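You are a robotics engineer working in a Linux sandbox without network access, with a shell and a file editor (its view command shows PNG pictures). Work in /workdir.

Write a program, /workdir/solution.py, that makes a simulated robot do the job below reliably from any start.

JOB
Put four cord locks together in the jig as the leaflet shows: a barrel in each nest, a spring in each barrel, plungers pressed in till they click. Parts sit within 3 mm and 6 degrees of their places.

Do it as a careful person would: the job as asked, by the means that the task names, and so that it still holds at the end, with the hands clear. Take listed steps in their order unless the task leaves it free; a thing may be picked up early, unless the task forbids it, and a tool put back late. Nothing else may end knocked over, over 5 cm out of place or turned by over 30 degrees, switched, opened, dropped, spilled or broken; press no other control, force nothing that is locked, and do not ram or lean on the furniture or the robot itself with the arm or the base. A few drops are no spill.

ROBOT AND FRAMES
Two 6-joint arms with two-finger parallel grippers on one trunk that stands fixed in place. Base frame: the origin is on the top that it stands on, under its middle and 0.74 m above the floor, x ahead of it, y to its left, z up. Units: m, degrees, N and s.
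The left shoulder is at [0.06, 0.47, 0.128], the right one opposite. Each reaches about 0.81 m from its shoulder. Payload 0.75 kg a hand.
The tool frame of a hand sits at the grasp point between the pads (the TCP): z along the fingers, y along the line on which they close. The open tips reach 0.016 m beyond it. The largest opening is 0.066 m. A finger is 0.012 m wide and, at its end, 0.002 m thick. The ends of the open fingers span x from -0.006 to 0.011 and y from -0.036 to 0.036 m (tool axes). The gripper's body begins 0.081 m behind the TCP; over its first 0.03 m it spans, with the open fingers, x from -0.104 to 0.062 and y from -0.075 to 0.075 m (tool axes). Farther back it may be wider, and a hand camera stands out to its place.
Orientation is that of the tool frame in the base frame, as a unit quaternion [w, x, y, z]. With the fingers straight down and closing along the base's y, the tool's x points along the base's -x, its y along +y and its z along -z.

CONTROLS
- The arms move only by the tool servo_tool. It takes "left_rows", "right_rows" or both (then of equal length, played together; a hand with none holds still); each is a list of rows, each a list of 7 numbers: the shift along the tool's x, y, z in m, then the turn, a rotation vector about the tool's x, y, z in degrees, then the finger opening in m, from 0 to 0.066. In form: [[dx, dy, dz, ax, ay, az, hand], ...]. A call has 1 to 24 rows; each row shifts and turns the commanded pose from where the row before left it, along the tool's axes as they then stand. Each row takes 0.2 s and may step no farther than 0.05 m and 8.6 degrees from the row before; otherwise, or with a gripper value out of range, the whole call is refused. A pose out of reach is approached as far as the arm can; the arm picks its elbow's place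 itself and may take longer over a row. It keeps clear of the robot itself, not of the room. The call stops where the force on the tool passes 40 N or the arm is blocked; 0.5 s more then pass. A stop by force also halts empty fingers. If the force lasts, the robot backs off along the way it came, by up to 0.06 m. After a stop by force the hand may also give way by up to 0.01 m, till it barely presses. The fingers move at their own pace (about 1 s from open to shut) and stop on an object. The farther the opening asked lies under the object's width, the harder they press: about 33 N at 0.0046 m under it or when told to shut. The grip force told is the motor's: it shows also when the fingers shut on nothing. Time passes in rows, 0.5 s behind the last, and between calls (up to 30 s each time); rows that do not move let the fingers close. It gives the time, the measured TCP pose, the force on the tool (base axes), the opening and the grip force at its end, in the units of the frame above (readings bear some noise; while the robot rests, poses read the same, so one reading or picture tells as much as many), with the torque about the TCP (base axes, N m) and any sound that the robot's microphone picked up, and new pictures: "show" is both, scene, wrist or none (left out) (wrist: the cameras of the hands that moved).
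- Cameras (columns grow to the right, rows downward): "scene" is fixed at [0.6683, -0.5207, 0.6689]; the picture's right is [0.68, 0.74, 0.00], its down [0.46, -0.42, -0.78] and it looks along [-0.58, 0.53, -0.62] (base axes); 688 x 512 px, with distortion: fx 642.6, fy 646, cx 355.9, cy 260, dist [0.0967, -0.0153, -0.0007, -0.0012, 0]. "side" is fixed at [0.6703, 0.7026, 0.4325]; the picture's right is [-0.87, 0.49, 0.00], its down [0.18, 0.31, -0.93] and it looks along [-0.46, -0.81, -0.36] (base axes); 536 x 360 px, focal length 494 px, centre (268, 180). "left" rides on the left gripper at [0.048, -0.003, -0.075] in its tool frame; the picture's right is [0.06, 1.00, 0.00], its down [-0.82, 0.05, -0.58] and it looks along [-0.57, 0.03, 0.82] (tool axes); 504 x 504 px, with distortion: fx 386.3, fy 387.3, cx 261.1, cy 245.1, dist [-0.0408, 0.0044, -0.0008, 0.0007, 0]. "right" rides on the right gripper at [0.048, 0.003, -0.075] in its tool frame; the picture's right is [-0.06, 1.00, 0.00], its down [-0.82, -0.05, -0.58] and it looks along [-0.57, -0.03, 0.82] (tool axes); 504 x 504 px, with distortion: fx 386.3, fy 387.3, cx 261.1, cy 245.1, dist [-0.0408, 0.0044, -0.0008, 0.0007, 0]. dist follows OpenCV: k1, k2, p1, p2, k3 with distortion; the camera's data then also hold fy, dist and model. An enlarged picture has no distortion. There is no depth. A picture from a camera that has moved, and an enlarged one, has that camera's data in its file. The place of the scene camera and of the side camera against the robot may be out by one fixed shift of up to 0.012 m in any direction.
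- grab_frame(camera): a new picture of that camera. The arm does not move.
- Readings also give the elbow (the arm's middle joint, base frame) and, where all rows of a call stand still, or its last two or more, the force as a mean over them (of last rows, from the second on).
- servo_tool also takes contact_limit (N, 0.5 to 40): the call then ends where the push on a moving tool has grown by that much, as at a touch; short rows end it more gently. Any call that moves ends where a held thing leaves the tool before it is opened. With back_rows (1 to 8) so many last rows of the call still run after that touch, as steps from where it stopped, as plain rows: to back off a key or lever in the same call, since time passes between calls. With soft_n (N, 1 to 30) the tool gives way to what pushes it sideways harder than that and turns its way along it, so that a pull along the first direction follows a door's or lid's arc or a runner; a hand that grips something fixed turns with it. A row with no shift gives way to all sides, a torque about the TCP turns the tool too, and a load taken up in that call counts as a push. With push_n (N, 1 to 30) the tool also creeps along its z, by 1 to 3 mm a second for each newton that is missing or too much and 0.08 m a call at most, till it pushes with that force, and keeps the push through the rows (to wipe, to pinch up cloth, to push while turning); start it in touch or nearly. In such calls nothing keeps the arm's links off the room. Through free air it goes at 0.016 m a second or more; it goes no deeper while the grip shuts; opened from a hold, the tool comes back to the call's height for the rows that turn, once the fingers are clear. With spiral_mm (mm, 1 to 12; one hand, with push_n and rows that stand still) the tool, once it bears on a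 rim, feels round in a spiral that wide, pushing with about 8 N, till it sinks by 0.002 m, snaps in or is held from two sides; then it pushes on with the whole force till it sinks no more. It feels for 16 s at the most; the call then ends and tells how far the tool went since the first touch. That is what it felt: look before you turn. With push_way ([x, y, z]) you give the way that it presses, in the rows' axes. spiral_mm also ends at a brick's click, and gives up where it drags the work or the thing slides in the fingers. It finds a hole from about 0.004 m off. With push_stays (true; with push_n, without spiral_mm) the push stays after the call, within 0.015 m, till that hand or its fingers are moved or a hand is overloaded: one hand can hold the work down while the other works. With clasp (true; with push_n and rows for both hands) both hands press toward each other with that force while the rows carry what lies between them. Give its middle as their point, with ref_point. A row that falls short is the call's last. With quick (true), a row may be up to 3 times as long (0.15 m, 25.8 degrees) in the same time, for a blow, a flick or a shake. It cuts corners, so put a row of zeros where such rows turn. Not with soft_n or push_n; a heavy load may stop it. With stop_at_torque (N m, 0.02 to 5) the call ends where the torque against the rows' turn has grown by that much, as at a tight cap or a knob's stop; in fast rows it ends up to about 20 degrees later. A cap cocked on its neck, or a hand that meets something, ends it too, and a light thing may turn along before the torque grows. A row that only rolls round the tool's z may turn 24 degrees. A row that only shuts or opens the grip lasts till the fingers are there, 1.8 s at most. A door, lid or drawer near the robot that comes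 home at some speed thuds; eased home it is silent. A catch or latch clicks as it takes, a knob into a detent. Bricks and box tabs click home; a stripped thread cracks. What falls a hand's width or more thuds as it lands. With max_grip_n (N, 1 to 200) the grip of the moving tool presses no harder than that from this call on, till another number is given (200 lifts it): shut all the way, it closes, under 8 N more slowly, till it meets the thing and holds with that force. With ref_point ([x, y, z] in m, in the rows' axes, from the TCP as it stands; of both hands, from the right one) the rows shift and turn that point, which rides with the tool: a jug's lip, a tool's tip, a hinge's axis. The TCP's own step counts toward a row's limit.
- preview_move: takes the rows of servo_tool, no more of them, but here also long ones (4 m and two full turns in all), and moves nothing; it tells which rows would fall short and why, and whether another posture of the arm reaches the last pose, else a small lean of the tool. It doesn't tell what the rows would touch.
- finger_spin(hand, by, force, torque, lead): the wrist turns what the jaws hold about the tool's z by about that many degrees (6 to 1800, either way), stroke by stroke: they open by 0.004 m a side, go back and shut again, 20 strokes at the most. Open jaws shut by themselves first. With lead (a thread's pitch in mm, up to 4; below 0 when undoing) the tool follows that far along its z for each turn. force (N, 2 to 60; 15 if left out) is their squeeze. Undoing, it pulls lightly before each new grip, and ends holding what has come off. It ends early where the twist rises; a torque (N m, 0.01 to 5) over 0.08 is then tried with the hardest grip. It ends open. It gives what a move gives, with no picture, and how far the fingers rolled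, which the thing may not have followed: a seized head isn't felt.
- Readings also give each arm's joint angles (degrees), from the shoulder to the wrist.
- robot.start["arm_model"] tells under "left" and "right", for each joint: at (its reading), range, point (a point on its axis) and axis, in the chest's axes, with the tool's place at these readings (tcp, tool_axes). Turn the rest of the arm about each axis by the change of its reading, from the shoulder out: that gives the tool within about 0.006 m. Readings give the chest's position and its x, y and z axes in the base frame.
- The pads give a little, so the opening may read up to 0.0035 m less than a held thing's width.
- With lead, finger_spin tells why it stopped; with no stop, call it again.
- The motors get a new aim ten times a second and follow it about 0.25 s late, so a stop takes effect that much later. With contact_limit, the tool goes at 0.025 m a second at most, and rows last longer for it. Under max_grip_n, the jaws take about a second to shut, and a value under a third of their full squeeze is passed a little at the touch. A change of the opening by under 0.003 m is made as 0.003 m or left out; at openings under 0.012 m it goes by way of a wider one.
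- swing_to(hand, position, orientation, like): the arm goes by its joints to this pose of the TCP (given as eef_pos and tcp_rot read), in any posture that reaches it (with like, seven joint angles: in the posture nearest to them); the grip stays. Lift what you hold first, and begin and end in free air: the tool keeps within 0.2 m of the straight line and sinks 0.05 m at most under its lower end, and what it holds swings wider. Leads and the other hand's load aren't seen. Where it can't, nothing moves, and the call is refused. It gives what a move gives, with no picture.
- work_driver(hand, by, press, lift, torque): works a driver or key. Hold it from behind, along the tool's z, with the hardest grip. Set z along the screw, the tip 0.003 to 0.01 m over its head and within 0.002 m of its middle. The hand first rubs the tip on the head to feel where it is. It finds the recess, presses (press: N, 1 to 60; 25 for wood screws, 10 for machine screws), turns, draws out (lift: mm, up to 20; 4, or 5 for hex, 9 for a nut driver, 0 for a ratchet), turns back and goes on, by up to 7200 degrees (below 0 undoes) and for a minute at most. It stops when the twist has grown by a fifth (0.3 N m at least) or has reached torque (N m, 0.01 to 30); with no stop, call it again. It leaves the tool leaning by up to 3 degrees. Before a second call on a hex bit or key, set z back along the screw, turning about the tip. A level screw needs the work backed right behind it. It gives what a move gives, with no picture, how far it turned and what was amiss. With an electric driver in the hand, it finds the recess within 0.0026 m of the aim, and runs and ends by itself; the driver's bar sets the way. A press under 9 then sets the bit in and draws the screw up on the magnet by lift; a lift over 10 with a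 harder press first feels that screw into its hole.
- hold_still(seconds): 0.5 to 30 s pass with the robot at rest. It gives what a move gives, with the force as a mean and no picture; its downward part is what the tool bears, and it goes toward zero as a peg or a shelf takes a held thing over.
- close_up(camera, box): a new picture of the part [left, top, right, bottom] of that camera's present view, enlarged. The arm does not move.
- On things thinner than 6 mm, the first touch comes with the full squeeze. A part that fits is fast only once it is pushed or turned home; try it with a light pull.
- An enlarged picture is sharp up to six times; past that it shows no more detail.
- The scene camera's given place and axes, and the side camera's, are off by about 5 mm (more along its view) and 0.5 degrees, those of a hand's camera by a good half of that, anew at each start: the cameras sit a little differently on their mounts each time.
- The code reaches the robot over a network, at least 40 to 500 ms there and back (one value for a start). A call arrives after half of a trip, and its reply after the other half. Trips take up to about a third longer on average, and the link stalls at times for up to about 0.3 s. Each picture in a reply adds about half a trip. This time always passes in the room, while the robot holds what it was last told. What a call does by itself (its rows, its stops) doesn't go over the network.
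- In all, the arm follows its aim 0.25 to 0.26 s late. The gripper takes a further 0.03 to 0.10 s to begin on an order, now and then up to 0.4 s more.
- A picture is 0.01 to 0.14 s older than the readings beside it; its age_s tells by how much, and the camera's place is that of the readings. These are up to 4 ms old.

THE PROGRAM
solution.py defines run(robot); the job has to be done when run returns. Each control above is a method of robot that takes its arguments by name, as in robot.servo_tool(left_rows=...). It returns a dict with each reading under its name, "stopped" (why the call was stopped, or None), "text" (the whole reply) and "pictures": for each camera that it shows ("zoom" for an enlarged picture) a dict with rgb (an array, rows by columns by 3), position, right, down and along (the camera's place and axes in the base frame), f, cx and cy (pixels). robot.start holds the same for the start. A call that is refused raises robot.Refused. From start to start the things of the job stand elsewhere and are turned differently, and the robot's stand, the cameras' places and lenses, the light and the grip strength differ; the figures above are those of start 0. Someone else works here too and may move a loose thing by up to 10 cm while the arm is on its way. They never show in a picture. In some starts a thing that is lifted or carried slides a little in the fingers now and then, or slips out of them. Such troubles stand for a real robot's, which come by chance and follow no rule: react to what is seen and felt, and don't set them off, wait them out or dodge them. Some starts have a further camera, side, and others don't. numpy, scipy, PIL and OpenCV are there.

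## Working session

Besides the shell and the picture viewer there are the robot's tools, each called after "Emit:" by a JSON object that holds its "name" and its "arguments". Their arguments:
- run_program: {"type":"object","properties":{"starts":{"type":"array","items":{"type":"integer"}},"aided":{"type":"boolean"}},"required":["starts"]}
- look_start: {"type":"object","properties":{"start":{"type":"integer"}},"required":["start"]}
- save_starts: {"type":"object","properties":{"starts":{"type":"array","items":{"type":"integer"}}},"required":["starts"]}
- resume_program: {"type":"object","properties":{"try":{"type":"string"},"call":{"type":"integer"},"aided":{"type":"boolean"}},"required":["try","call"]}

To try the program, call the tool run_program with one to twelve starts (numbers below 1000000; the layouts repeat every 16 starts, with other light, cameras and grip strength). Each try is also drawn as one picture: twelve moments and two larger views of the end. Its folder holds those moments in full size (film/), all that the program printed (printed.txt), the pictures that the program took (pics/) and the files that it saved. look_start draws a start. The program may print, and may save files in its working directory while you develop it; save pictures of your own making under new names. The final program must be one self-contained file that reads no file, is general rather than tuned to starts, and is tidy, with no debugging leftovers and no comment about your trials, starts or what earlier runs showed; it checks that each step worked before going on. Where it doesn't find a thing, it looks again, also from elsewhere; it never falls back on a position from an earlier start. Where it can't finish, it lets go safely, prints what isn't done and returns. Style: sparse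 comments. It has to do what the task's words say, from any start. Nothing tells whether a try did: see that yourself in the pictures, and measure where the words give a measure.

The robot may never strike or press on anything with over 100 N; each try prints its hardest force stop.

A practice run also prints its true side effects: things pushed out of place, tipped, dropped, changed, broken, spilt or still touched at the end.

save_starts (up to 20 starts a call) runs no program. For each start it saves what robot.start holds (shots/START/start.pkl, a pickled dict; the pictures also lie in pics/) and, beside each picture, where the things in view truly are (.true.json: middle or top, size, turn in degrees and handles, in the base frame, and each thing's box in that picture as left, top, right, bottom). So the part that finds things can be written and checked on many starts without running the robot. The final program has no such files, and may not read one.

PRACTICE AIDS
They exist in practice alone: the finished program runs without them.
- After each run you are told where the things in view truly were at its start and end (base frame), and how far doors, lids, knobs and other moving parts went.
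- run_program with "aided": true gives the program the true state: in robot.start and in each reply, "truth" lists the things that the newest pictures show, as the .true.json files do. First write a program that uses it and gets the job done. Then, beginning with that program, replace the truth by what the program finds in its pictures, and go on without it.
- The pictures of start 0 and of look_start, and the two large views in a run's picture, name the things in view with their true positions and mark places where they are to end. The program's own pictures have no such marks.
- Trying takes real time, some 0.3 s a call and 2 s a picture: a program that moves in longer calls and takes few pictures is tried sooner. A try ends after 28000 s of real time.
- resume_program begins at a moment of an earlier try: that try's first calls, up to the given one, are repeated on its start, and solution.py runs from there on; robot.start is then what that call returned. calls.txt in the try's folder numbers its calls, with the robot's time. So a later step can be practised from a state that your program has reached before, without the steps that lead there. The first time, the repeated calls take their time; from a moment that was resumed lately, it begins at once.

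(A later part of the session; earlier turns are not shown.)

```bash
cd /workdir && cat src/i_work.py
```

```text
# ---------------------------------------------------------------- planning

@functools.cache
def grasps(kind, standing):
    """Ways to hold a part: the tool's pose in the part's frame, the held spot, the gap, the gap a quarter turn on,
    and how often the part has to be set down before it stands."""
    options, pad = [], PAD if standing else PAD + 2 * MM * UP
    tilts = np.array([0, 8, 16, 24, 32, 40, 46, 52, 70, 90, 110, 128, 140, 160, 180])
    for heading, tilt in itertools.product(np.arange(0, 360, 15 if kind.round else 90) * DEG, np.unique([tilts, -tilts])):
        half, height = (kind.head, kind.hold) if abs(tilt) < 100 else (kind.foot, kind.height - kind.hold)
        R = about('z', heading) @ DOWN @ about('y', tilt * DEG)
        widths = 2 * (half[::-1] if abs(np.cos(heading)) > 0.5 else half)
        # On the table the hand can lean by 52 degrees to its camera's side and by 40 to the other.
        stops = 1 + (not -52 <= tilt <= 40) + (not -140 <= tilt <= 128)
        options.append((pose(UP * height - R @ pad, R), UP * height, *widths, stops))
    for heading, end in itertools.product([] if standing or kind.round else np.arange(0, 360, 15) * DEG, (1, -1)):
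        R = about('z', heading) @ turn((end * np.pi / 2, 0, 0))
        options.append((pose(kind.middle - R @ pad, R), kind.middle, kind.height, kind.height, 2))
    return [np.array(column) for column in zip(*options)]


def withdrawn(tools, distance):
    return shifted(tools, -tools[..., :3, 2] * distance)


class Plan:
    """How to take a part: the arm, the part's pose and one of its grasps."""

    def __init__(self, cost, arm=None, part=None, T=None, grasp=None, spot=None, width=None, other=None):
        self.cost, self.arm, self.part, self.T = cost, arm, part, T
        self.grasp, self.spot, self.width, self.other = grasp, spot, width, other


class Planner(Bench):
    """Weighs the ways to take a part, to put it in and to set it down for a better grip."""
    HOVER, SLACK, DETOUR = 50 * MM, 12 * MM, 8

    def effort(self, arm, tools, width, skip, load=None):
        """What it costs to work at each tool pose; endless where there is no room. On the table the hand comes
        along its fingers and leaves with the load's corners; at a nest it comes from straight above."""
        cost = np.full(len(tools), np.inf)
        some = (tilt_of(tools) < (35 if load is None else 56) * DEG) & (np.abs(tools[:, 2, 1]) < 0.15)
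        if not some.any():
            return cost
        tools, hand, posts, room, elbow = tools[some], hand_points(width + self.SLACK), self.posts(skip), [], []
        for lift in (0, 0.015, 0.03, self.HOVER):
            qs = arm.joints(shifted(tools, UP * lift) if load is None else withdrawn(tools, lift))
            points = hand if load is None or not lift else \
                np.concatenate([np.broadcast_to(hand, (len(qs), *hand.shape)), load[some]], axis=1)
            room.append(self.room.clearance(arm, qs, points, posts))
            elbow.append(qs[:, 2])
        room, stretch = np.min(room, axis=0), np.maximum(60 * DEG - np.min(elbow, axis=0), 0)
        cost[some] = np.where(room > 0, 6 * np.clip(1 - room / (6 * MM), 0, 1) ** 2, np.inf) \
            + (tilt_of(tools) / (18 * DEG)) ** 2 + (stretch / (10 * DEG)) ** 2
        return cost

    @staticmethod
    def corners(kind, holds):
        points = carried(holds, kind.corners)
        return np.concatenate([points, np.full((*points.shape[:2], 1), MM)], axis=2)

    def to_nest(self, arm, kind, tools, width, number):
        """Turns of the part about the nest's axis, and for each the cost of putting it in with each grasp."""
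        nest = self.calibration.jig() @ NESTS[number]
        spins = [upright(0, 0, 0, yaw) for yaw in np.arange(0, 360, 90 if kind.round else 180) * DEG]
        costs = []
        for spin in spins:
            at = shifted(nest @ spin, UP * kind.release) @ tools
            across, hidden = 1 - (at[:, :3, 1] @ nest[:3, 0]) ** 2, np.maximum(at[:, 2, 0], 0)
            costs.append(self.effort(arm, at, width, number) + 1.5 * across + 4 * hidden)
        return spins, np.array(costs)

    def plan(self, part, number, arms, haste=1 / 30):
        best, (*options, stops) = Plan(np.inf), grasps(part.kind, part.standing)
        sunk = max(-apply(part.T, part.kind.shape.vertices)[:, 2].min(), 0)
        # Either end of a spring may be its top.
        ways = [part.T] + [part.T @ pose(2 * SPRING.middle, DOWN)] * (part.kind is SPRING and not part.standing)
        for arm, width, T in itertools.product(arms, np.unique(options[2]), ways):
            cost = np.full(len(options[0]), np.inf)
            some = np.flatnonzero(options[2] == width)
            held = options[0][some]
            cost[some] = self.effort(arm, shifted(T, UP * sunk) @ held, width, part,
                                     self.corners(part.kind, np.linalg.inv(held)))
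            some = np.flatnonzero(cost < best.cost)
            if len(some):
                held = options[0][some]
                detour = self.DETOUR * (2 * stops[some] - 1)
                cost[some] += np.minimum(self.to_nest(arm, part.kind, held, width, number)[1].min(0), detour) \
                    + haste * np.abs((arm.joints(T @ held) - arm.q) / arm.PACE).max(1)
                if cost.min() < best.cost:
                    best = Plan(cost.min(), arm, part, T, *(column[cost.argmin()] for column in options))
        return best

    def resting_place(self, arm, number):
        """The pose on the open table in which the held part is best left to be taken anew."""
        kind, spots = arm.load, self.room.cells[::4, ::4].reshape(-1, 3)
        free = np.min([-self.room.depth(spots)] + [norm(spots[:, :2] - post[:2]) - post[2]
                                                   for post in self.room.TRUNK + self.posts()], axis=0)
        awkward = ((norm(spots[:, :2] - arm.chain.shoulder[:2]) - 0.37) / 0.06) ** 2 \
            + (np.maximum(0.09 - free, 0) / 0.02) ** 2 + norm(spots - arm.tool()[:3, 3]) / 0.15
        spots = spots[np.argsort(np.where(free > 0.035, awkward, np.inf))[:min(np.sum(free > 0.035), 40):4]]
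        options = []
        for rest, spin in itertools.product(kind.rests[:4] if len(spots) else [], (0, 90, 180, 270)):
            if kind.round or spin % 180 == 0:
                squared = upright(0, 0, 0, spin * DEG - kind.round * yaw_of(inv(arm.hold) @ pose(rotation=DOWN)))
                places = np.array([upright(x, y, 0, yaw * DEG) @ rest @ squared
                                   for x, y, _ in spots for yaw in range(0, 360, 30)])
                costs = self.effort(arm, places @ inv(arm.hold), arm.width, None,
                                    self.corners(kind, np.broadcast_to(arm.hold, places.shape)))
                options += [(costs[k], places[k]) for k in np.argsort(costs)[:12:3] if costs[k] < np.inf]
        if not options:
            raise Trouble('no room to set the %s down' % kind.name)
        return min(options, key=lambda option: option[0] + min(self.plan(Part(kind, option[1], 0), number, self.arms).cost, 99))[1]


# ---------------------------------------------------------------- the job

class Job(Planner):
    SQUEEZE = 1.25 * MM

    def __init__(self, robot):
        super().__init__(robot)
        self.dropped, self.last_seen, self.misses, self.ventures, self.clicked = False, None, 0, 0, set()

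    def busy(self):
        return self.use(min(self.arms, key=lambda arm: arm.parked))

    def clicks(self):
        return sum(arm.clicks for arm in self.arms)

    # ------------------------------------------------------------ taking

    def approach(self, plan, number):
        """Hovers over the part until a close look agrees with the plan."""
        arm, kind = plan.arm, plan.part.kind
        self.use(arm)
        for _ in range(4):
            old = plan.part
            if abs(arm.grip - plan.width - self.SLACK) > MM:
                arm.set_fingers(plan.width + self.SLACK)
            self.go(arm, arm.joints(withdrawn(plan.T @ plan.grasp, self.HOVER)))
            near = [part for part in self.see_parts(arm, self.look(arm), (self.dropped or not old.standing) and kind)
                    if part.kind is kind and norm(part.middle - old.middle) < 0.025]
            if not near:
                self.parts = [part for part in self.parts if part is not old]
                self.forget(old.middle)
                raise Trouble('the %s is not where it was seen' % kind.name)
            plan = self.plan(min(near, key=lambda part: norm(part.middle - old.middle)), number, [arm], haste=1 / 4)
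            if not plan.arm:
                raise Trouble('no room to take the %s' % kind.name)
            gap = twist(inv(withdrawn(plan.T @ plan.grasp, self.HOVER)) @ arm.tool())
            if norm(gap[:3]) < 15 * MM and norm(gap[3:]) < 20 * DEG:
                return plan
        raise Trouble('the hand did not get over the %s' % kind.name)

    def pick(self, plan):
        arm, part, kind = plan.arm, plan.part, plan.part.kind
        tool = plan.T @ plan.grasp
        if abs(arm.grip - plan.width - self.SLACK) > MM:
            arm.set_fingers(plan.width + self.SLACK)
        arm.way_out = withdrawn(tool, self.HOVER)
        arm.line(withdrawn(tool, 33 * MM))
        if arm.lower(tool, -tool[:3, 2], step=4 * MM) > 2 * MM:
            arm.barred.append(arm.joints(tool))
            raise Trouble('the fingers did not get down round the %s' % kind.name)
        arm.relax()
        hold = inv(arm.tool()) @ plan.T
        arm.set_fingers(0)
        note('grip', kind.name, arm.name, arm.opening, plan.width, tilt_of(tool) / DEG, twist(hold @ plan.grasp) / spread_of(1, 1))
        width = min(plan.width, plan.other, key=lambda width: abs(width - self.SQUEEZE - arm.opening))
        if abs(width - self.SQUEEZE - arm.opening) > 1.6 * MM:
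            arm.set_fingers(plan.width + self.SLACK)
            self.dropped = True
            raise Trouble('the grip missed the %s' % kind.name)
        self.parts = [other for other in self.parts if other is not part]
        # The fingers square the part up; their gap tells whether it was seen a quarter turn off.
        planned = inv(plan.grasp) @ upright(0, 0, 0, 0 if width == plan.width else np.pi / 2)
        arm.load, arm.width, self.misses = kind, width, 0
        arm.hold = shifted(planned, (apply(hold, plan.spot) - apply(planned, plan.spot)) * (1, 0, 1))
        arm.back_out()

    @staticmethod
    def check_grip(arm):
        if arm.opening < arm.width - 4 * MM:
            raise Trouble('the %s has left the hand' % arm.load.name)

    def see_load(self, arm, view):
        """Finds how the part sits between the fingers: as last known, unless it has clearly slid."""
        self.check_grip(arm)
        down = -arm.tool()[2, :3]
        pad = inv(arm.mount) @ pose(PAD, about('y', np.arctan2(down[0], down[2])))
        group = [(arm.load.shape, inv(arm.mount @ pad) @ arm.hold)]
        # A coil's outline tells its distance poorly, so a spring is taken to slide only downward.
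        level = 0.15 if arm.load is SPRING else 1.5
        kept = Fit(view, group, pad, spread_of((level, 0.7, 1), (0.7, 0.8, 0.7)))
        slid = [search(view, group, [pad @ pose((0, 0, slide * MM), about('y', tilt * DEG)) for slide in (-2, 2, 6)],
                       spread_of((2 * level, 0.7, 4), (1, 12 if tilt else 1, 1)), radius=30, keep=2, prior=pad)
                for tilt in range(-24, 25, 6)]

        def worth(fit):
            moved = twist(inv(pad) @ fit.T)
            return fit.evidence() + 0.3 * (fit is kept) - 0.2 * norm(moved[:3]) / MM - 0.1 * abs(moved[4]) / DEG

        fit = max([kept, *filter(None, slid)], key=worth)
        note('   load', kept.support, fit.support, twist(inv(pad) @ fit.T) / spread_of(1, 1))
        if fit.support < 0.4:
            raise Trouble('the %s is not seen in the hand' % arm.load.name)
        arm.hold = arm.mount @ fit.T @ group[0][1]

    def let_go(self, arm):
        arm.load = None
        arm.set_fingers(arm.width + self.SLACK)

    def set_down(self, arm, number):
        kind, place = arm.load, self.resting_place(arm, number)
        note('set down', kind.name, place[:3, 3] / MM, lean_of(place) / DEG)
        self.go(arm, arm.joints(withdrawn(place @ inv(arm.hold), self.HOVER)))
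        view = self.look(arm)
        try:
            self.see_load(arm, view)
        except Trouble:
            self.dropped = True
        self.see_parts(arm, view)
        if any(norm(part.middle[:2] - place[:2, 3]) < 0.04 for part in self.parts):
            raise Trouble('the place for the %s is taken' % kind.name)
        tool = place @ inv(arm.hold)
        arm.way_out = withdrawn(tool, self.HOVER)
        arm.line(shifted(tool, UP * 14 * MM))
        arm.lower(shifted(tool, UP * -5 * MM), touch=11 * MM, step=2 * MM, give=3 * MM)
        self.parts.append(Part(kind, shifted(arm.tool() @ arm.hold, UP * (tool - arm.tool())[2, 3]), 0.2))
        arm.relax()
        self.let_go(arm)
        arm.back_out()

    # ------------------------------------------------------------ putting in

    def see_nest(self, arm, view, number):
        fit = self.see_jig(arm, view)
        if not fit:
            raise Trouble('the jig is not seen')
        return view.pose @ fit.T @ NESTS[number]

    def insert(self, arm, number, spin):
        """Lowers the held part into its place and lets it go; a plunger is pressed on until it clicks."""
        kind, nest, clicks = arm.load, self.calibration.jig() @ NESTS[number], arm.clicks

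        def at(height):
            return shifted(nest @ spin, UP * height) @ inv(arm.hold)

        self.go(arm, arm.joints(at(kind.rim + 18 * MM)))
        for _ in range(3):
            view = self.look(arm)
            self.see_load(arm, view)
            nest = self.see_nest(arm, view, number)
            gap = twist(inv(at(kind.rim + 16 * MM)) @ arm.tool())
            if norm(gap[3:]) > 12 * DEG:
                raise Trouble('the %s has turned in the hand' % kind.name)
            arm.line(at(kind.rim + 11 * MM))
            if norm(gap[:3]) < 8 * MM and norm(gap[3:]) < 4 * DEG:
                break
        # The fingertips must stay above the rim, or they would jam in it as they open.
        tips = apply(at(0), hand_points(arm.width)[:, :3])[:, 2].min() - nest[2, 3]
        release = max(kind.release, kind.rim + 2.5 * MM - tips)
        if release > kind.rim - 3.5 * MM:
            self.misses = np.inf
            raise Trouble('the %s sits too deep in the hand' % kind.name)
        arm.way_out = at(kind.rim + 18 * MM)
        height = release + arm.lower(at(release), touch=kind.rim - release + MM)
        note('insert', kind.name, arm.name, number, height / MM, release / MM, (height + tips - kind.rim) / MM, tilt_of(arm.tool()) / DEG, arm.q[2] / DEG)
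        if height > max(kind.rim - 3.5 * MM, release + MM):
            raise Trouble('the %s did not go in' % kind.name)
        if kind is PLUNGER and arm.clicks == clicks:
            arm.lower(at(kind.seat - 10 * MM), touch=1, step=3 * MM, give=45 * MM)
            note('pressed', arm.clicks - clicks)
        self.check_grip(arm)
        arm.relax()
        if kind is SPRING:
            arm.centre(at(release), nest[:3, 0])
        self.let_go(arm)
        if kind is SPRING:
            arm.set_fingers(0)
            if arm.opening > arm.width / 2:
                arm.load, arm.hold = kind, inv(arm.tool()) @ shifted(nest @ spin, UP * height)
                raise Trouble('the spring has not dropped')
        self.filled[number].append(kind)
        arm.back_out()

    def point_at(self, arm, number, headings):
        """Brings the shut fingertips over a nest. Returns the tool's pose that would put them on the nest's floor."""
        options = np.array([pose(rotation=about('z', heading * DEG) @ DOWN @ about('y', tilt * DEG)) @ pose(-TIP)
                            for heading in headings for tilt in (0, 10, -10, 20, -20)])
        spins, costs = self.to_nest(arm, PLUNGER, shifted(options, UP * PLUNGER.height), 0, number)
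        spin, option = np.unravel_index(costs.argmin(), costs.shape)
        tool = spins[spin] @ options[option]
        arm.set_fingers(0)
        self.go(arm, arm.joints(shifted(self.calibration.jig() @ NESTS[number] @ tool, UP * 77 * MM)))
        tool = self.see_nest(arm, self.look(arm), number) @ tool
        arm.way_out = shifted(tool, UP * 77 * MM)
        return tool

    def press(self, arm, number):
        """Presses a plunger with the shut fingertips."""
        tool = shifted(self.point_at(arm, number, (0, 90)), UP * (PLUNGER.seat + PLUNGER.height))
        arm.line(shifted(tool, UP * 18 * MM))
        arm.lower(shifted(tool, UP * -10 * MM), touch=18 * MM, step=3 * MM, give=45 * MM)
        arm.relax()
        arm.back_out()

    def stroke(self, arm, number, side):
        """Strokes the top of a wedged spring toward its foot, which lets it drop in."""
        tool, way = shifted(self.point_at(arm, number, (90,)), UP * (BARREL.height + MM)), side * self.calibration.jig()[:3, 0]
        arm.line(shifted(tool, (4.5 * way + 12 * UP) * MM))
        arm.lower(shifted(tool, 4.5 * way * MM), touch=3 * MM, give=2 * MM)
        for along in np.arange(3, -10, -1.5) * MM:
            arm.line(shifted(tool, along * way), free=False)
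        arm.line(shifted(arm.tool(), UP * 12 * MM), free=False)
        arm.back_out()

    def seated(self, number, kind):
        """Whether a look from above shows a part in its place; a wedged spring is helped there first."""
        arm = self.busy()
        nest, heading = self.calibration.jig() @ NESTS[number], yaw_of(arm.tool() @ pose(rotation=DOWN))
        for turned, distance in ((0, 0.13), (90, 0.15), (self.random.uniform(20, 160), 0.17), (0, 0.15)):
            view = self.look(arm) if kind is not SPRING and distance < 0.15 else \
                self.look_at(arm, apply(nest, UP * 0.02), distance, heading + np.array([turned, -turned]) * DEG, -0.5)
            fit = self.see_jig(arm, view)
            side = fit and kind is SPRING and wedged(view, fit.T @ NESTS[number])
            if side:
                self.stroke(arm, number, side)
            elif fit and shows(view, fit.T @ NESTS[number], kind):
                return True
        if side:
            raise Trouble('the spring is wedged in nest %d' % (number + 1))
        return False

    def confirm(self, number):
        """Strikes off what the nest does not show."""
        kinds = self.filled[number]
        while kinds and not self.seated(number, kinds[-1]):
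            note('GONE', kinds[-1].name, number)
            kinds.pop()
            self.clicked.discard(number)
            self.dropped = True
            self.forget((self.calibration.jig() @ NESTS[number])[:3, 3])

    # ------------------------------------------------------------ the whole

    def forget(self, spot):
        """A part is missed here, so the table round it needs another look."""
        self.last_seen = spot[:2]
        self.room.looks[norm(self.room.cells[..., :2] - spot[:2]) < 0.25] = 0

    def hunt(self, kind, attempt):
        """Looks anew at the parts that cannot be got at, and for others, first round the spot where one went missing."""
        known = [part for part in self.parts if part.kind is kind]
        for part in self.parts:
            part.distance, part.score = part.distance + 0.03, part.score - 0.1
        for part in known:
            arm = self.use(self.arms[int(part.middle[1] < 0)])
            view = self.look_at(arm, part.middle, 0.26, self.random.uniform(0, 2 * np.pi, 3))
            self.see_parts(arm, view, (self.dropped or not part.standing) and kind)
            if part.sightings > 2 and attempt > 1 and self.ventures < 7:
                self.room.widen(part.middle)
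                self.ventures += 1
        if len(known) >= sum(kind not in kinds for kinds in self.filled) and attempt % 4 < 3:
            return
        if self.last_seen is not None and attempt % 4 < 3:
            places = [(self.arms[int(self.last_seen[1] < 0)], self.last_seen, 0.1 + 0.03 * attempt)]
        else:
            places = [(arm, (0.13, 0.2 * arm.side), 0.24 + 0.05 * (attempt % 4))
                      for arm in sorted(self.arms, key=lambda arm: arm.parked)]
        for (arm, centre, width), _ in itertools.product(places, range(3)):
            self.room.looks *= 0.92
            self.survey(arm, centre, width, (self.dropped or attempt > 2) and kind)
            if sum(part.kind is kind for part in self.parts) > len(known):
                return

    def recover(self):
        for arm in self.arms:
            if arm.load and not arm.parked:
                arm.set_fingers(0)
                if arm.opening < arm.width - 4 * MM:
                    note('lost', arm.load.name)
                    arm.load, self.dropped = None, True
                    self.forget(arm.tool()[:3, 3])
            arm.back_out()
            if arm.astray:
                arm.swing(arm.q)

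    def step(self, kind, number, attempt):
        """One go at a nest: takes a part unless one is held, and puts it in or sets it down to take it better."""
        if not any(arm.load for arm in self.arms):
            plans = [self.plan(part, number, self.arms) for part in self.parts if part.kind is kind]
            note('fill', kind.name, number, np.array([plan.cost for plan in plans]))
            plan = min(plans + [Plan(np.inf)], key=lambda plan: plan.cost)
            if not plan.arm:
                return self.hunt(kind, attempt)
            self.pick(self.approach(plan, number))
        arm = next(arm for arm in self.arms if arm.load)
        spins, costs = self.to_nest(arm, kind, inv(arm.hold)[None], arm.width, number)
        self.misses += 1
        if self.misses > 3 or costs.min() > self.DETOUR + 1 + attempt:
            self.set_down(arm, number)
            if self.misses > 3:
                self.confirm(number)
        else:
            self.insert(arm, number, spins[costs.argmin()])

    def fill(self, kind, number):
        kinds, clicks, failed = self.filled[number], self.clicks(), False
        for attempt in range(24):
            if len(kinds) < KINDS.index(kind):
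                return
            try:
                if failed:
                    self.recover()
                # A part that got away may have fallen into its place.
                if kind not in kinds and not self.busy().load and (failed and self.dropped or attempt % 6 == 5):
                    kinds += [kind] * self.seated(number, kind)
                failed = False
                if kind not in kinds:
                    self.step(kind, number, attempt)
                if kind in kinds:
                    for _ in range(2):
                        if kind is PLUNGER and self.clicks() == clicks:
                            self.press(self.busy(), number)
                    if kind is PLUNGER and self.clicks() > clicks:
                        self.clicked.add(number)
                    if all(kind in others for others in self.filled):
                        self.dropped, self.last_seen = False, None
                    return self.confirm(number)
            except Trouble as trouble:
                note('TROUBLE', trouble)
                failed = True
        raise Trouble('no %s could be put into nest %d' % (kind.name, number + 1))

    def insist(self, action, *arguments):
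        for attempt in range(3):
            try:
                self.recover()
                return action(*arguments)
            except Trouble as trouble:
                note('TROUBLE', trouble)
                if attempt == 2:
                    raise

    def missing(self):
        return [(kind, number) for kind in KINDS for number, kinds in enumerate(self.filled) if kind not in kinds]

    def work(self):
        for arm in self.arms:
            self.insist(self.wake, arm)
        waiting = list(self.arms)
        for arm in self.arms * 3:
            if arm in waiting:
                with contextlib.suppress(Trouble):
                    self.recover()
                    self.calibrate(arm)
                    waiting.remove(arm)
        if waiting:
            raise Trouble('the %s camera does not find the jig' % waiting[0].name)
        for arm, _ in itertools.product(self.arms[::-1], range(4)):
            self.insist(self.survey, arm, (0.13, 0.2 * arm.side), 0.24)
        for _ in range(20):
            kind = self.missing()[0][0]
            supply = np.mean([part.middle for part in self.parts if part.kind is kind] or [UP], axis=0)
            self.fill(kind, max((number for other, number in self.missing() if other is kind),
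                                key=lambda number: norm((self.calibration.jig() @ NESTS[number])[:3, 3] - supply)))
            for number in [] if self.missing() else range(len(NESTS)):
                self.insist(self.confirm, number)
            if not self.missing():
                return
        raise Trouble('the parts do not stay in')

    def withdraw(self, arm):
        """Puts down what is still held and takes the hand clear."""
        if arm.load:
            self.set_down(arm, 0)
        if not arm.parked:
            self.park(arm)


def note(*words):
    with open('notes.txt', 'a') as file, np.printoptions(precision=2, suppress=True):
        print(*[round(float(w), 4) if isinstance(w, float) else w for w in words], file=file)


def run(robot):
    job = Job(robot)
    for action, *arguments in [(job.work,)] + [(job.insist, job.withdraw, arm) for arm in job.arms]:
        try:
            action(*arguments)
        except (Trouble, robot.Refused) as trouble:
            print('Stopped:', trouble)
    missing = ['the %s in nest %d' % (kind.name, number + 1) for kind, number in job.missing()]
    missing += ['the click in nest %d' % (number + 1) for number, kinds in enumerate(job.filled)
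                if PLUNGER in kinds and number not in job.clicked]
    print('Not done: ' + ', '.join(missing) if missing else 'All four cord locks are put together.')
```

```bash
cd /workdir && cat exp_base.py; echo ------; cat exp1.py; echo -----; cat src/h_job.py
```

```text
import pickle
class Switch(BaseException): pass
class Past:
    def __init__(s, real, run, upto):
        s.log = pickle.load(open('/workdir/runs/%s/log.pkl' % run, 'rb')); s.n = 0; s.upto = upto; s.Refused = real.Refused
        s.start = s.unpack(s.log[0][2])
    @staticmethod
    def unpack(r):
        r = dict(r); r['pictures'] = {k: {a: (cv2.imdecode(b, 1) if a == 'rgb' else b) for a, b in p.items()} for k, p in r.get('pictures', {}).items()}; return r
    def __getattr__(s, name):
        def call(**k):
            s.n += 1
            if s.n > s.upto: raise Switch()
            n, kk, r = s.log[s.n]
            assert n == name
            if isinstance(r, str): raise s.Refused(r)
            return s.unpack(r)
        return call

def resumed(robot, run, upto):
    job = Job(Past(robot, run, upto))
    try: job.work()
    except Switch: pass
    job.robot = robot
    for arm in job.arms: arm.robot = robot
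    return job

def tell(arm, nest, word):
    t = arm.reply.get('truth', []); t = t['things'] if isinstance(t, dict) else t
    near = [(x['name'][-6:], x['centre'], x['tilt'], x['foot_top_z']) for x in t if norm(np.array(x['centre'][:2]) - nest[:2, 3]) < 0.03]
    print(word, 'tip', (apply(inv(nest) @ arm.tool(), (3.6 * MM, 0, 15.5 * MM)) / MM).round(1), 'open', arm.opening, arm.force, near)
------

def run(robot):
    job = resumed(robot, '027_start38', 284)
    arm, number = job.arms[0], 3
    view = job.look(arm); nest = job.see_nest(arm, view, number)
    side = -1
    tip = pose((3.6 * MM, 0, 15.5 * MM))
    def at(x, z, heading=90):
        return nest @ pose((x * MM, 0, z * MM), about('z', heading * DEG) @ DOWN) @ inv(tip)
    heading = min((90, 270), key=lambda h: np.abs(arm.joints(at(0, 50, h)) - arm.q).max())
    print(heading, nest[:3, 0])
    arm.set_fingers(0)
    job.go(arm, arm.joints(at(-2, 55, heading)))
    nest = job.see_nest(arm, job.look(arm), number)
    arm.line(at(-4.5, 45, heading)); tell(arm, nest, 'over')
    print(arm.lower(at(-4.5, 33, heading), touch=3 * MM, give=2 * MM)); tell(arm, nest, 'down')
    for x in np.arange(-3, 14, 1.5):
        arm.line(at(x, 33, heading), free=False); tell(arm, nest, 'drag %.1f' % x)
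    arm.line(at(12, 50, heading), free=False); tell(arm, nest, 'up')
    job.look(arm); tell(arm, nest, 'up')
-----


# ---------------------------------------------------------------- the bench

def spot_jig(view):
    """First guesses at the jig's pose in the camera: four blue patches in a row at the nests' pitch."""
    red, green, blue = np.moveaxis(view.tone, 2, 0)
    blueness = np.minimum(blue - red, 2.5 * (blue - green)) * (view.blind == 0)
    # Glare makes the nests pale.
    for least in (0.3, 0.2, 0.12, 0.06):
        mask = cv2.morphologyEx((blueness > least).astype(np.uint8), cv2.MORPH_CLOSE, np.ones((3, 3)))
        boxes = cv2.connectedComponentsWithStats(mask)[2][1:]
        boxes = boxes[(boxes[:, 4] > 80) & (boxes[:, 2:4].max(1) < 120)]
        if len(boxes) < 4:
            continue
        spots = view.on_plane(boxes[:, :2] + boxes[:, 2:4] / 2, PLATE + NEST_DEPTH / 2)
        for a, b in itertools.combinations(spots, 2):
            scale = 3 * PITCH / norm(b - a)
            if 0.8 < scale < 1.25 and all(norm(spots - (a + (b - a) * k / 3)).min() < 10 * MM for k in (1, 2)):
                T = inv(view.pose) @ upright(*(a + b)[:2] / 2, PLATE, np.arctan2(*(b - a)[1::-1]))
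                yield pose(T[:3, 3] * scale, T[:3, :3])


def coil(view, nest, place):
    """How clearly a picture shows the top turn of a spring at a place in a nest, as a bright ring."""
    ring, top = about('z', np.arange(40) * 9 * DEG)[:, :, 0] * MM, UP * (SPRING.height - 1.3 * MM)
    points = apply(place, top + 5.6 * ring)
    ring = ring[~BARREL.shape.hides(points, inv(nest)[:3, 3]) & view.sees(view.project(apply(nest, points)))]
    if len(ring) < 16:
        return 0
    centres = top + np.array([(x, y, 0) for x in range(-6, 7) for y in range(-6, 7)]) * MM / 3
    inner, wire, outer = (sample(view.tone, view.project(apply(nest @ place, (centres[:, None] + radius * ring).reshape(-1, 3)))
                                 .reshape(len(centres), -1, 2)).mean(2) for radius in (4.7, 5.6, 6.5))
    return np.median(wire - (inner + outer) / 2, axis=1).max()


def wedged(view, nest):
    """To which side along the jig (1, -1 or 0) a spring leans that has caught on the ledge beside its pocket."""
    clear = {side: coil(view, nest, pose(UP * 24 * MM, about('y', side * 28 * DEG)) @ pose(-SPRING.middle)) for side in (1, -1)}
    side = max(clear, key=clear.get)
    note('   wedge', side, clear[side])
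    return side * (clear[side] > max(0.18, 1.3 * coil(view, nest, pose(UP * SPRING.seat))))


def shows(view, nest, kind):
    """Whether a picture shows a part seated in the nest, whose pose is given in the camera's frame."""
    if kind is SPRING:
        note('   ring', coil(view, nest, pose(UP * kind.seat)))
        return coil(view, nest, pose(UP * kind.seat)) > 0.115
    around = [(NEST, nest)] + [(BARREL.shape, nest)] * (kind is PLUNGER)
    fit = Fit(view, [(kind.shape, np.eye(4))], nest @ pose(UP * kind.seat), spread_of(1, 1), around)
    note('   seated', kind.name, fit.support, fit.count)
    if fit.count < 60 or fit.support < 0.45:
        return False
    body, hue = silhouette(view, kind.shape, fit.T), view.tone[..., 0] - view.tone[..., 2]
    inside = (cv2.erode(body, disc(5)) > 0) & (view.blind == 0)
    if kind is PLUNGER:
        return np.mean(hue[inside] > 0.25) > 0.33
    # A barrel hides the far side of the nest's blue rim.
    pixels = view.project(apply(nest, np.concatenate(np.linspace(RIM, np.roll(RIM, 1, axis=0), 15))))
    col, row = np.round(pixels[view.sees(pixels)]).astype(int).T
    hidden, free = (-hue[row, col][where[row, col]] for where in (inside, cv2.dilate(body, disc(5)) == 0))
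    return fit.support > 0.52 and min(len(hidden), len(free)) > 4 and np.median(hidden) < 0.5 * np.median(free)


class Bench:
    """What is known of the jig and the parts, and how to find out more."""

    def __init__(self, robot):
        self.robot, self.calibration, self.room = robot, Calibration(), Room()
        self.arms = [Arm(robot, name, self.calibration) for name in ('left', 'right')]
        self.jig_known = False
        self.parts = []
        self.filled = [[] for _ in NESTS]
        self.view, self.first_views, self.random = None, [], np.random.default_rng(0)

    # ------------------------------------------------------------ getting about

    def posts(self, skip=None):
        """The jig, what is in it and the loose parts as upright cylinders, but for one part or one nest's content."""
        if not self.jig_known:
            return []
        jig = self.calibration.jig()
        posts = [(*apply(jig, (x, 0, 0))[:2], 0.038, PLATE) for x in np.linspace(-1, 1, 6) * (PLATE_HALF[0] - 0.024)]
        for number, nest in enumerate(NESTS):
            x, y = (jig @ nest)[:2, 3]
            posts.append((x, y, 0.021, PLATE + NEST_DEPTH))
            if number != skip:
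                posts += [(x, y, 0.015, PLATE + kind.seat + kind.height) for kind in self.filled[number]]
        return posts + [part.post() for part in self.parts if part is not skip]

    def points(self, arm):
        points = hand_points(max(arm.opening, arm.grip))
        if arm.load:
            points = np.r_[points, np.c_[apply(arm.hold, arm.load.corners[:, :3]), arm.load.corners[:, 3]]]
        return points

    def go(self, arm, q):
        for _ in range(4):
            try:
                return arm.travel(self.room.route(arm, q, self.points(arm), self.posts()))
            except Barred:
                if np.abs(arm.barred[-1] - q).max() < 3 * DEG:
                    break
        raise Trouble('the %s arm cannot get there' % arm.name)

    def park(self, arm):
        self.go(arm, arm.joints(pose((0.36, 0.44 * arm.side, 0.32), DOWN)))
        arm.parked = True

    def use(self, arm):
        """Only one arm is over the table at a time."""
        for other in self.arms:
            if other is not arm and not other.parked:
                self.park(other)
        arm.parked = False
        return arm

    def wake(self, arm):
        """Up from the first pose, and to the side."""
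        toward = (arm.tool()[:3, 3] - arm.chain.shoulder)[:2]
        x, y = arm.chain.shoulder[:2] + unit(toward) * np.clip(norm(toward), 0.33, 0.4)
        arm.swing(arm.joints(pose((x, np.clip(y, -0.44, 0.44), 0.32), arm.tool()[:3, :3])))
        self.park(arm)

    def look_at(self, arm, aim, distance, yaws, row=-0.3):
        """Looks from the best clear pose that shows a point above the fingers, from about this distance."""
        yaw, tilt, far = np.array(list(itertools.product(yaws, np.array([0, -15, 15, 30, 45]) * DEG, (1, 1.2, 1.5, 2)))).T
        spots = apply(arm.mount, unit(np.array([0, row, 1])) * distance * far[:, None])
        turns = about('z', yaw) @ DOWN @ about('y', -tilt)
        qs = arm.joints(np.array([pose(aim - R @ spot, R) for R, spot in zip(turns, spots)]))
        room = self.room.clearance(arm, qs, self.points(arm), self.posts())
        cost = np.abs(tilt) / (15 * DEG) + 8 * far + np.abs((qs - arm.q) / arm.PACE).max(1) / 15 \
            + np.maximum(20 * MM - room, 0) / (5 * MM) + 100 * (room < 3 * MM)
        if room[cost.argmin()] < 3 * MM:
            return self.explore(arm, aim[:2], 0.1)
        self.go(arm, qs[cost.argmin()])
        return self.look(arm)

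    def look(self, arm):
        self.view = arm.look()
        return self.view

    def in_hand(self, arm):
        return [(arm.load.shape, inv(arm.mount) @ arm.hold)] if arm.load else []

    def explore(self, arm, centre, width, heights=(0.2, 0.32)):
        """Looks from the clear spot that shows most of what has been seen least around the centre."""
        dx, dy, spin = self.random.uniform(-0.5, 0.5, 3) * (0.08, 0.08, 45)
        poses = np.array([pose((x + dx, arm.side * y + dy, z), about('z', (yaw + spin) * DEG) @ DOWN @ about('y', tilt * DEG))
                          for x in np.arange(-0.04, 0.4, 0.08) for y in np.arange(0.02, 0.4, 0.08) for z in heights
                          for yaw in range(0, 360, 45) for tilt in (-20, 0, 20)])
        qs = arm.joints(poses)
        points = np.r_[self.points(arm), self.room.OPEN_HAND]
        clear = np.concatenate([self.room.clearance(arm, some, points, self.posts()) for some in np.split(qs, 10)]) > 15 * MM
        if not clear.any():
            raise Trouble('no clear place to look from')
        cells = self.room.cells[::4, ::4].reshape(-1, 3)
        worth = np.exp(-(norm(cells[:, :2] - centre) / width) ** 4) * 0.3 ** self.room.looks[::4, ::4].ravel() \
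            * np.where(self.room.depth(cells) < 0.03, 1, 0.3)
        cells, worth = cells[worth > 0.01 * worth.max()], worth[worth > 0.01 * worth.max()]
        view = copy.copy(self.view or self.look(arm))
        view.mask_fingers(inv(arm.mount), arm.opening if arm.load else WIDE)
        gains = [self.room.shown(view, T @ arm.mount, cells) @ worth / (60 + np.abs((q - arm.q) / arm.PACE).max())
                 for T, q in zip(poses[clear], qs[clear])]
        self.go(arm, qs[clear][np.argmax(gains)])
        if not arm.load and arm.grip < WIDE:
            arm.set_fingers(WIDE)
        return self.look(arm)

    # ------------------------------------------------------------ the jig

    def jig_group(self):
        return [(NEST, nest) for nest in NESTS] + [(kind.shape, shifted(nest, UP * kind.seat))
                                                   for nest, kinds in zip(NESTS, self.filled)
                                                   for kind in kinds if kind is not SPRING]

    def see_jig(self, arm, view):
        """Fits the jig in a picture and refines the calibration by it."""
        calibration, group, spread, others = self.calibration, self.jig_group(), spread_of(10, 3), self.in_hand(arm)

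        def expected(state):
            return inv(arm.tool(state) @ arm.mount) @ calibration.jig(state)

        def in_sight(T):
            return view.sees(view.project(apply(T, [nest[:3, 3] for nest in NESTS]))).sum()

        fit = search(view, group, [expected(calibration.state)], spread, others, 30) if arm.sightings > 2 else None
        if not fit or fit.support < 0.72:
            seeds = [expected(state) for state in calibration.guesses(30)] if self.jig_known else []
            # Until the arm is known, a part of the row could be taken for another.
            if not arm.sightings:
                seeds = [T for T in seeds + list(spot_jig(view)) if in_sight(T) == 4]
            fit = search(view, group, seeds, spread, others, radius=40, keep=6)
        if not fit or fit.support < (0.55 if arm.sightings > 2 else 0.68) or fit.count < 90 or lean_of(view.pose @ fit.T) > 15 * DEG \
                or (not arm.sightings and in_sight(fit.T) < 4):
            return None
        seen = view.pose @ fit.T
        if not self.jig_known:
            calibration.state[-3:], self.jig_known = (*seen[:2, 3], yaw_of(seen)), True
        elif seen[:3, 0] @ calibration.jig()[:3, 0] < 0:
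            fit = Fit(view, group, fit.T @ upright(0, 0, 0, np.pi), spread, reaches=(2,))
        noise = 2 * fit.cov + np.diag(spread_of(0.5, 0.2) ** 2)
        if not calibration.update(lambda state: twist(inv(expected(state)) @ fit.T), noise):
            return None
        arm.sightings += 1
        view.pose = arm.tool() @ arm.mount
        return fit

    def draw_map(self):
        """Maps the top afresh from the first pictures, as each new one tells better where they were taken."""
        self.room.erase()
        for nest, along in itertools.product(NESTS, (-0.02, 0.02)):
            self.room.clear(self.calibration.jig() @ nest @ upright(along, 0), 0.045)
        for arm, read, view in self.first_views:
            view.pose = arm.tool(read=read) @ arm.mount
            self.room.add(view)

    def calibrate(self, arm):
        """Finds the jig from high up, then looks at it from closer by and from several sides."""
        def learn(view):
            self.room.looks += self.room.shown(view, view.pose, self.room.cells)
            if self.see_jig(arm, view) or arm.sightings > 3:
                self.first_views.append((arm, arm.read, view.slim()))
                self.draw_map()

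        self.use(arm)
        for attempt in range(8):
            jig = self.calibration.jig()
            if not self.jig_known:
                learn(self.explore(arm, (0.15, 0), 0.1 + 0.04 * attempt, heights=(0.32,)))
            elif not arm.sightings:
                learn(self.look_at(arm, jig[:3, 3], 0.34, yaw_of(jig) + (25 * attempt + np.array([90, 270])) * DEG))
        if not arm.sightings:
            raise Trouble('the jig was not found')
        for distance, along, turned in ((0.26, 0, 0), (0.19, 0.03, 35), (0.17, -0.03, -30)):
            jig = self.calibration.jig()
            across = yaw_of(jig) + (turned + np.array([90, 270])) * DEG
            if turned:
                learn(self.explore(arm, jig[:2, 3], 0.2))
            learn(self.look_at(arm, apply(jig, (along, 0, 0)), distance, across))
        if arm.sightings < 3:
            raise Trouble('the %s camera does not see the jig well' % arm.name)
        self.room.looks[:] = 0

    # ------------------------------------------------------------ the parts

    def see_parts(self, arm, view, fallen=None):
        """Brings the list of loose parts and the map up to date by a picture."""
        self.room.looks += self.room.shown(view, view.pose, self.room.cells)
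        self.room.add(view)
        jig = inv(view.pose) @ self.calibration.jig()
        taken = np.zeros_like(view.blind)
        for shape, T in [(shape, jig @ place) for shape, place in self.jig_group()] + self.in_hand(arm):
            taken |= silhouette(view, shape, T)
        table = view.table[1]
        found = find_parts(view, table, self.calibration.jig(), cv2.dilate(taken, disc(7)), self.parts, fallen)
        for old in list(self.parts):
            T = inv(view.pose) @ old.T
            if 0.05 < T[2, 3] < old.distance + 0.1 and view.sees(view.project(apply(T, old.kind.shape.vertices))).all() \
                    and table[silhouette(view, old.kind.shape, T) > 0].mean() > 0.9 \
                    and stands_out(view, table, old.kind, T) < 0.25:
                self.parts.remove(old)
        for part in found:
            same = [old for old in self.parts
                    if norm(old.middle[:2] - part.middle[:2]) < 0.9 * (old.kind.head[1] + part.kind.head[1]) + 2 * MM]
            for old in same:
                if old.kind is part.kind:
                    old.sightings = part.sightings = old.sightings + 1
            if all(part.distance < old.distance + 0.04 if part.kind is old.kind else part.score > old.score for old in same):
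                self.parts = [old for old in self.parts if old not in same] + [part]
                self.room.clear(pose(part.middle), 0.026)
        return found

    def survey(self, arm, centre, width, fallen=None):
        view = self.explore(self.use(arm), centre, width)
        self.see_jig(arm, view)
        self.see_parts(arm, view, fallen)
```

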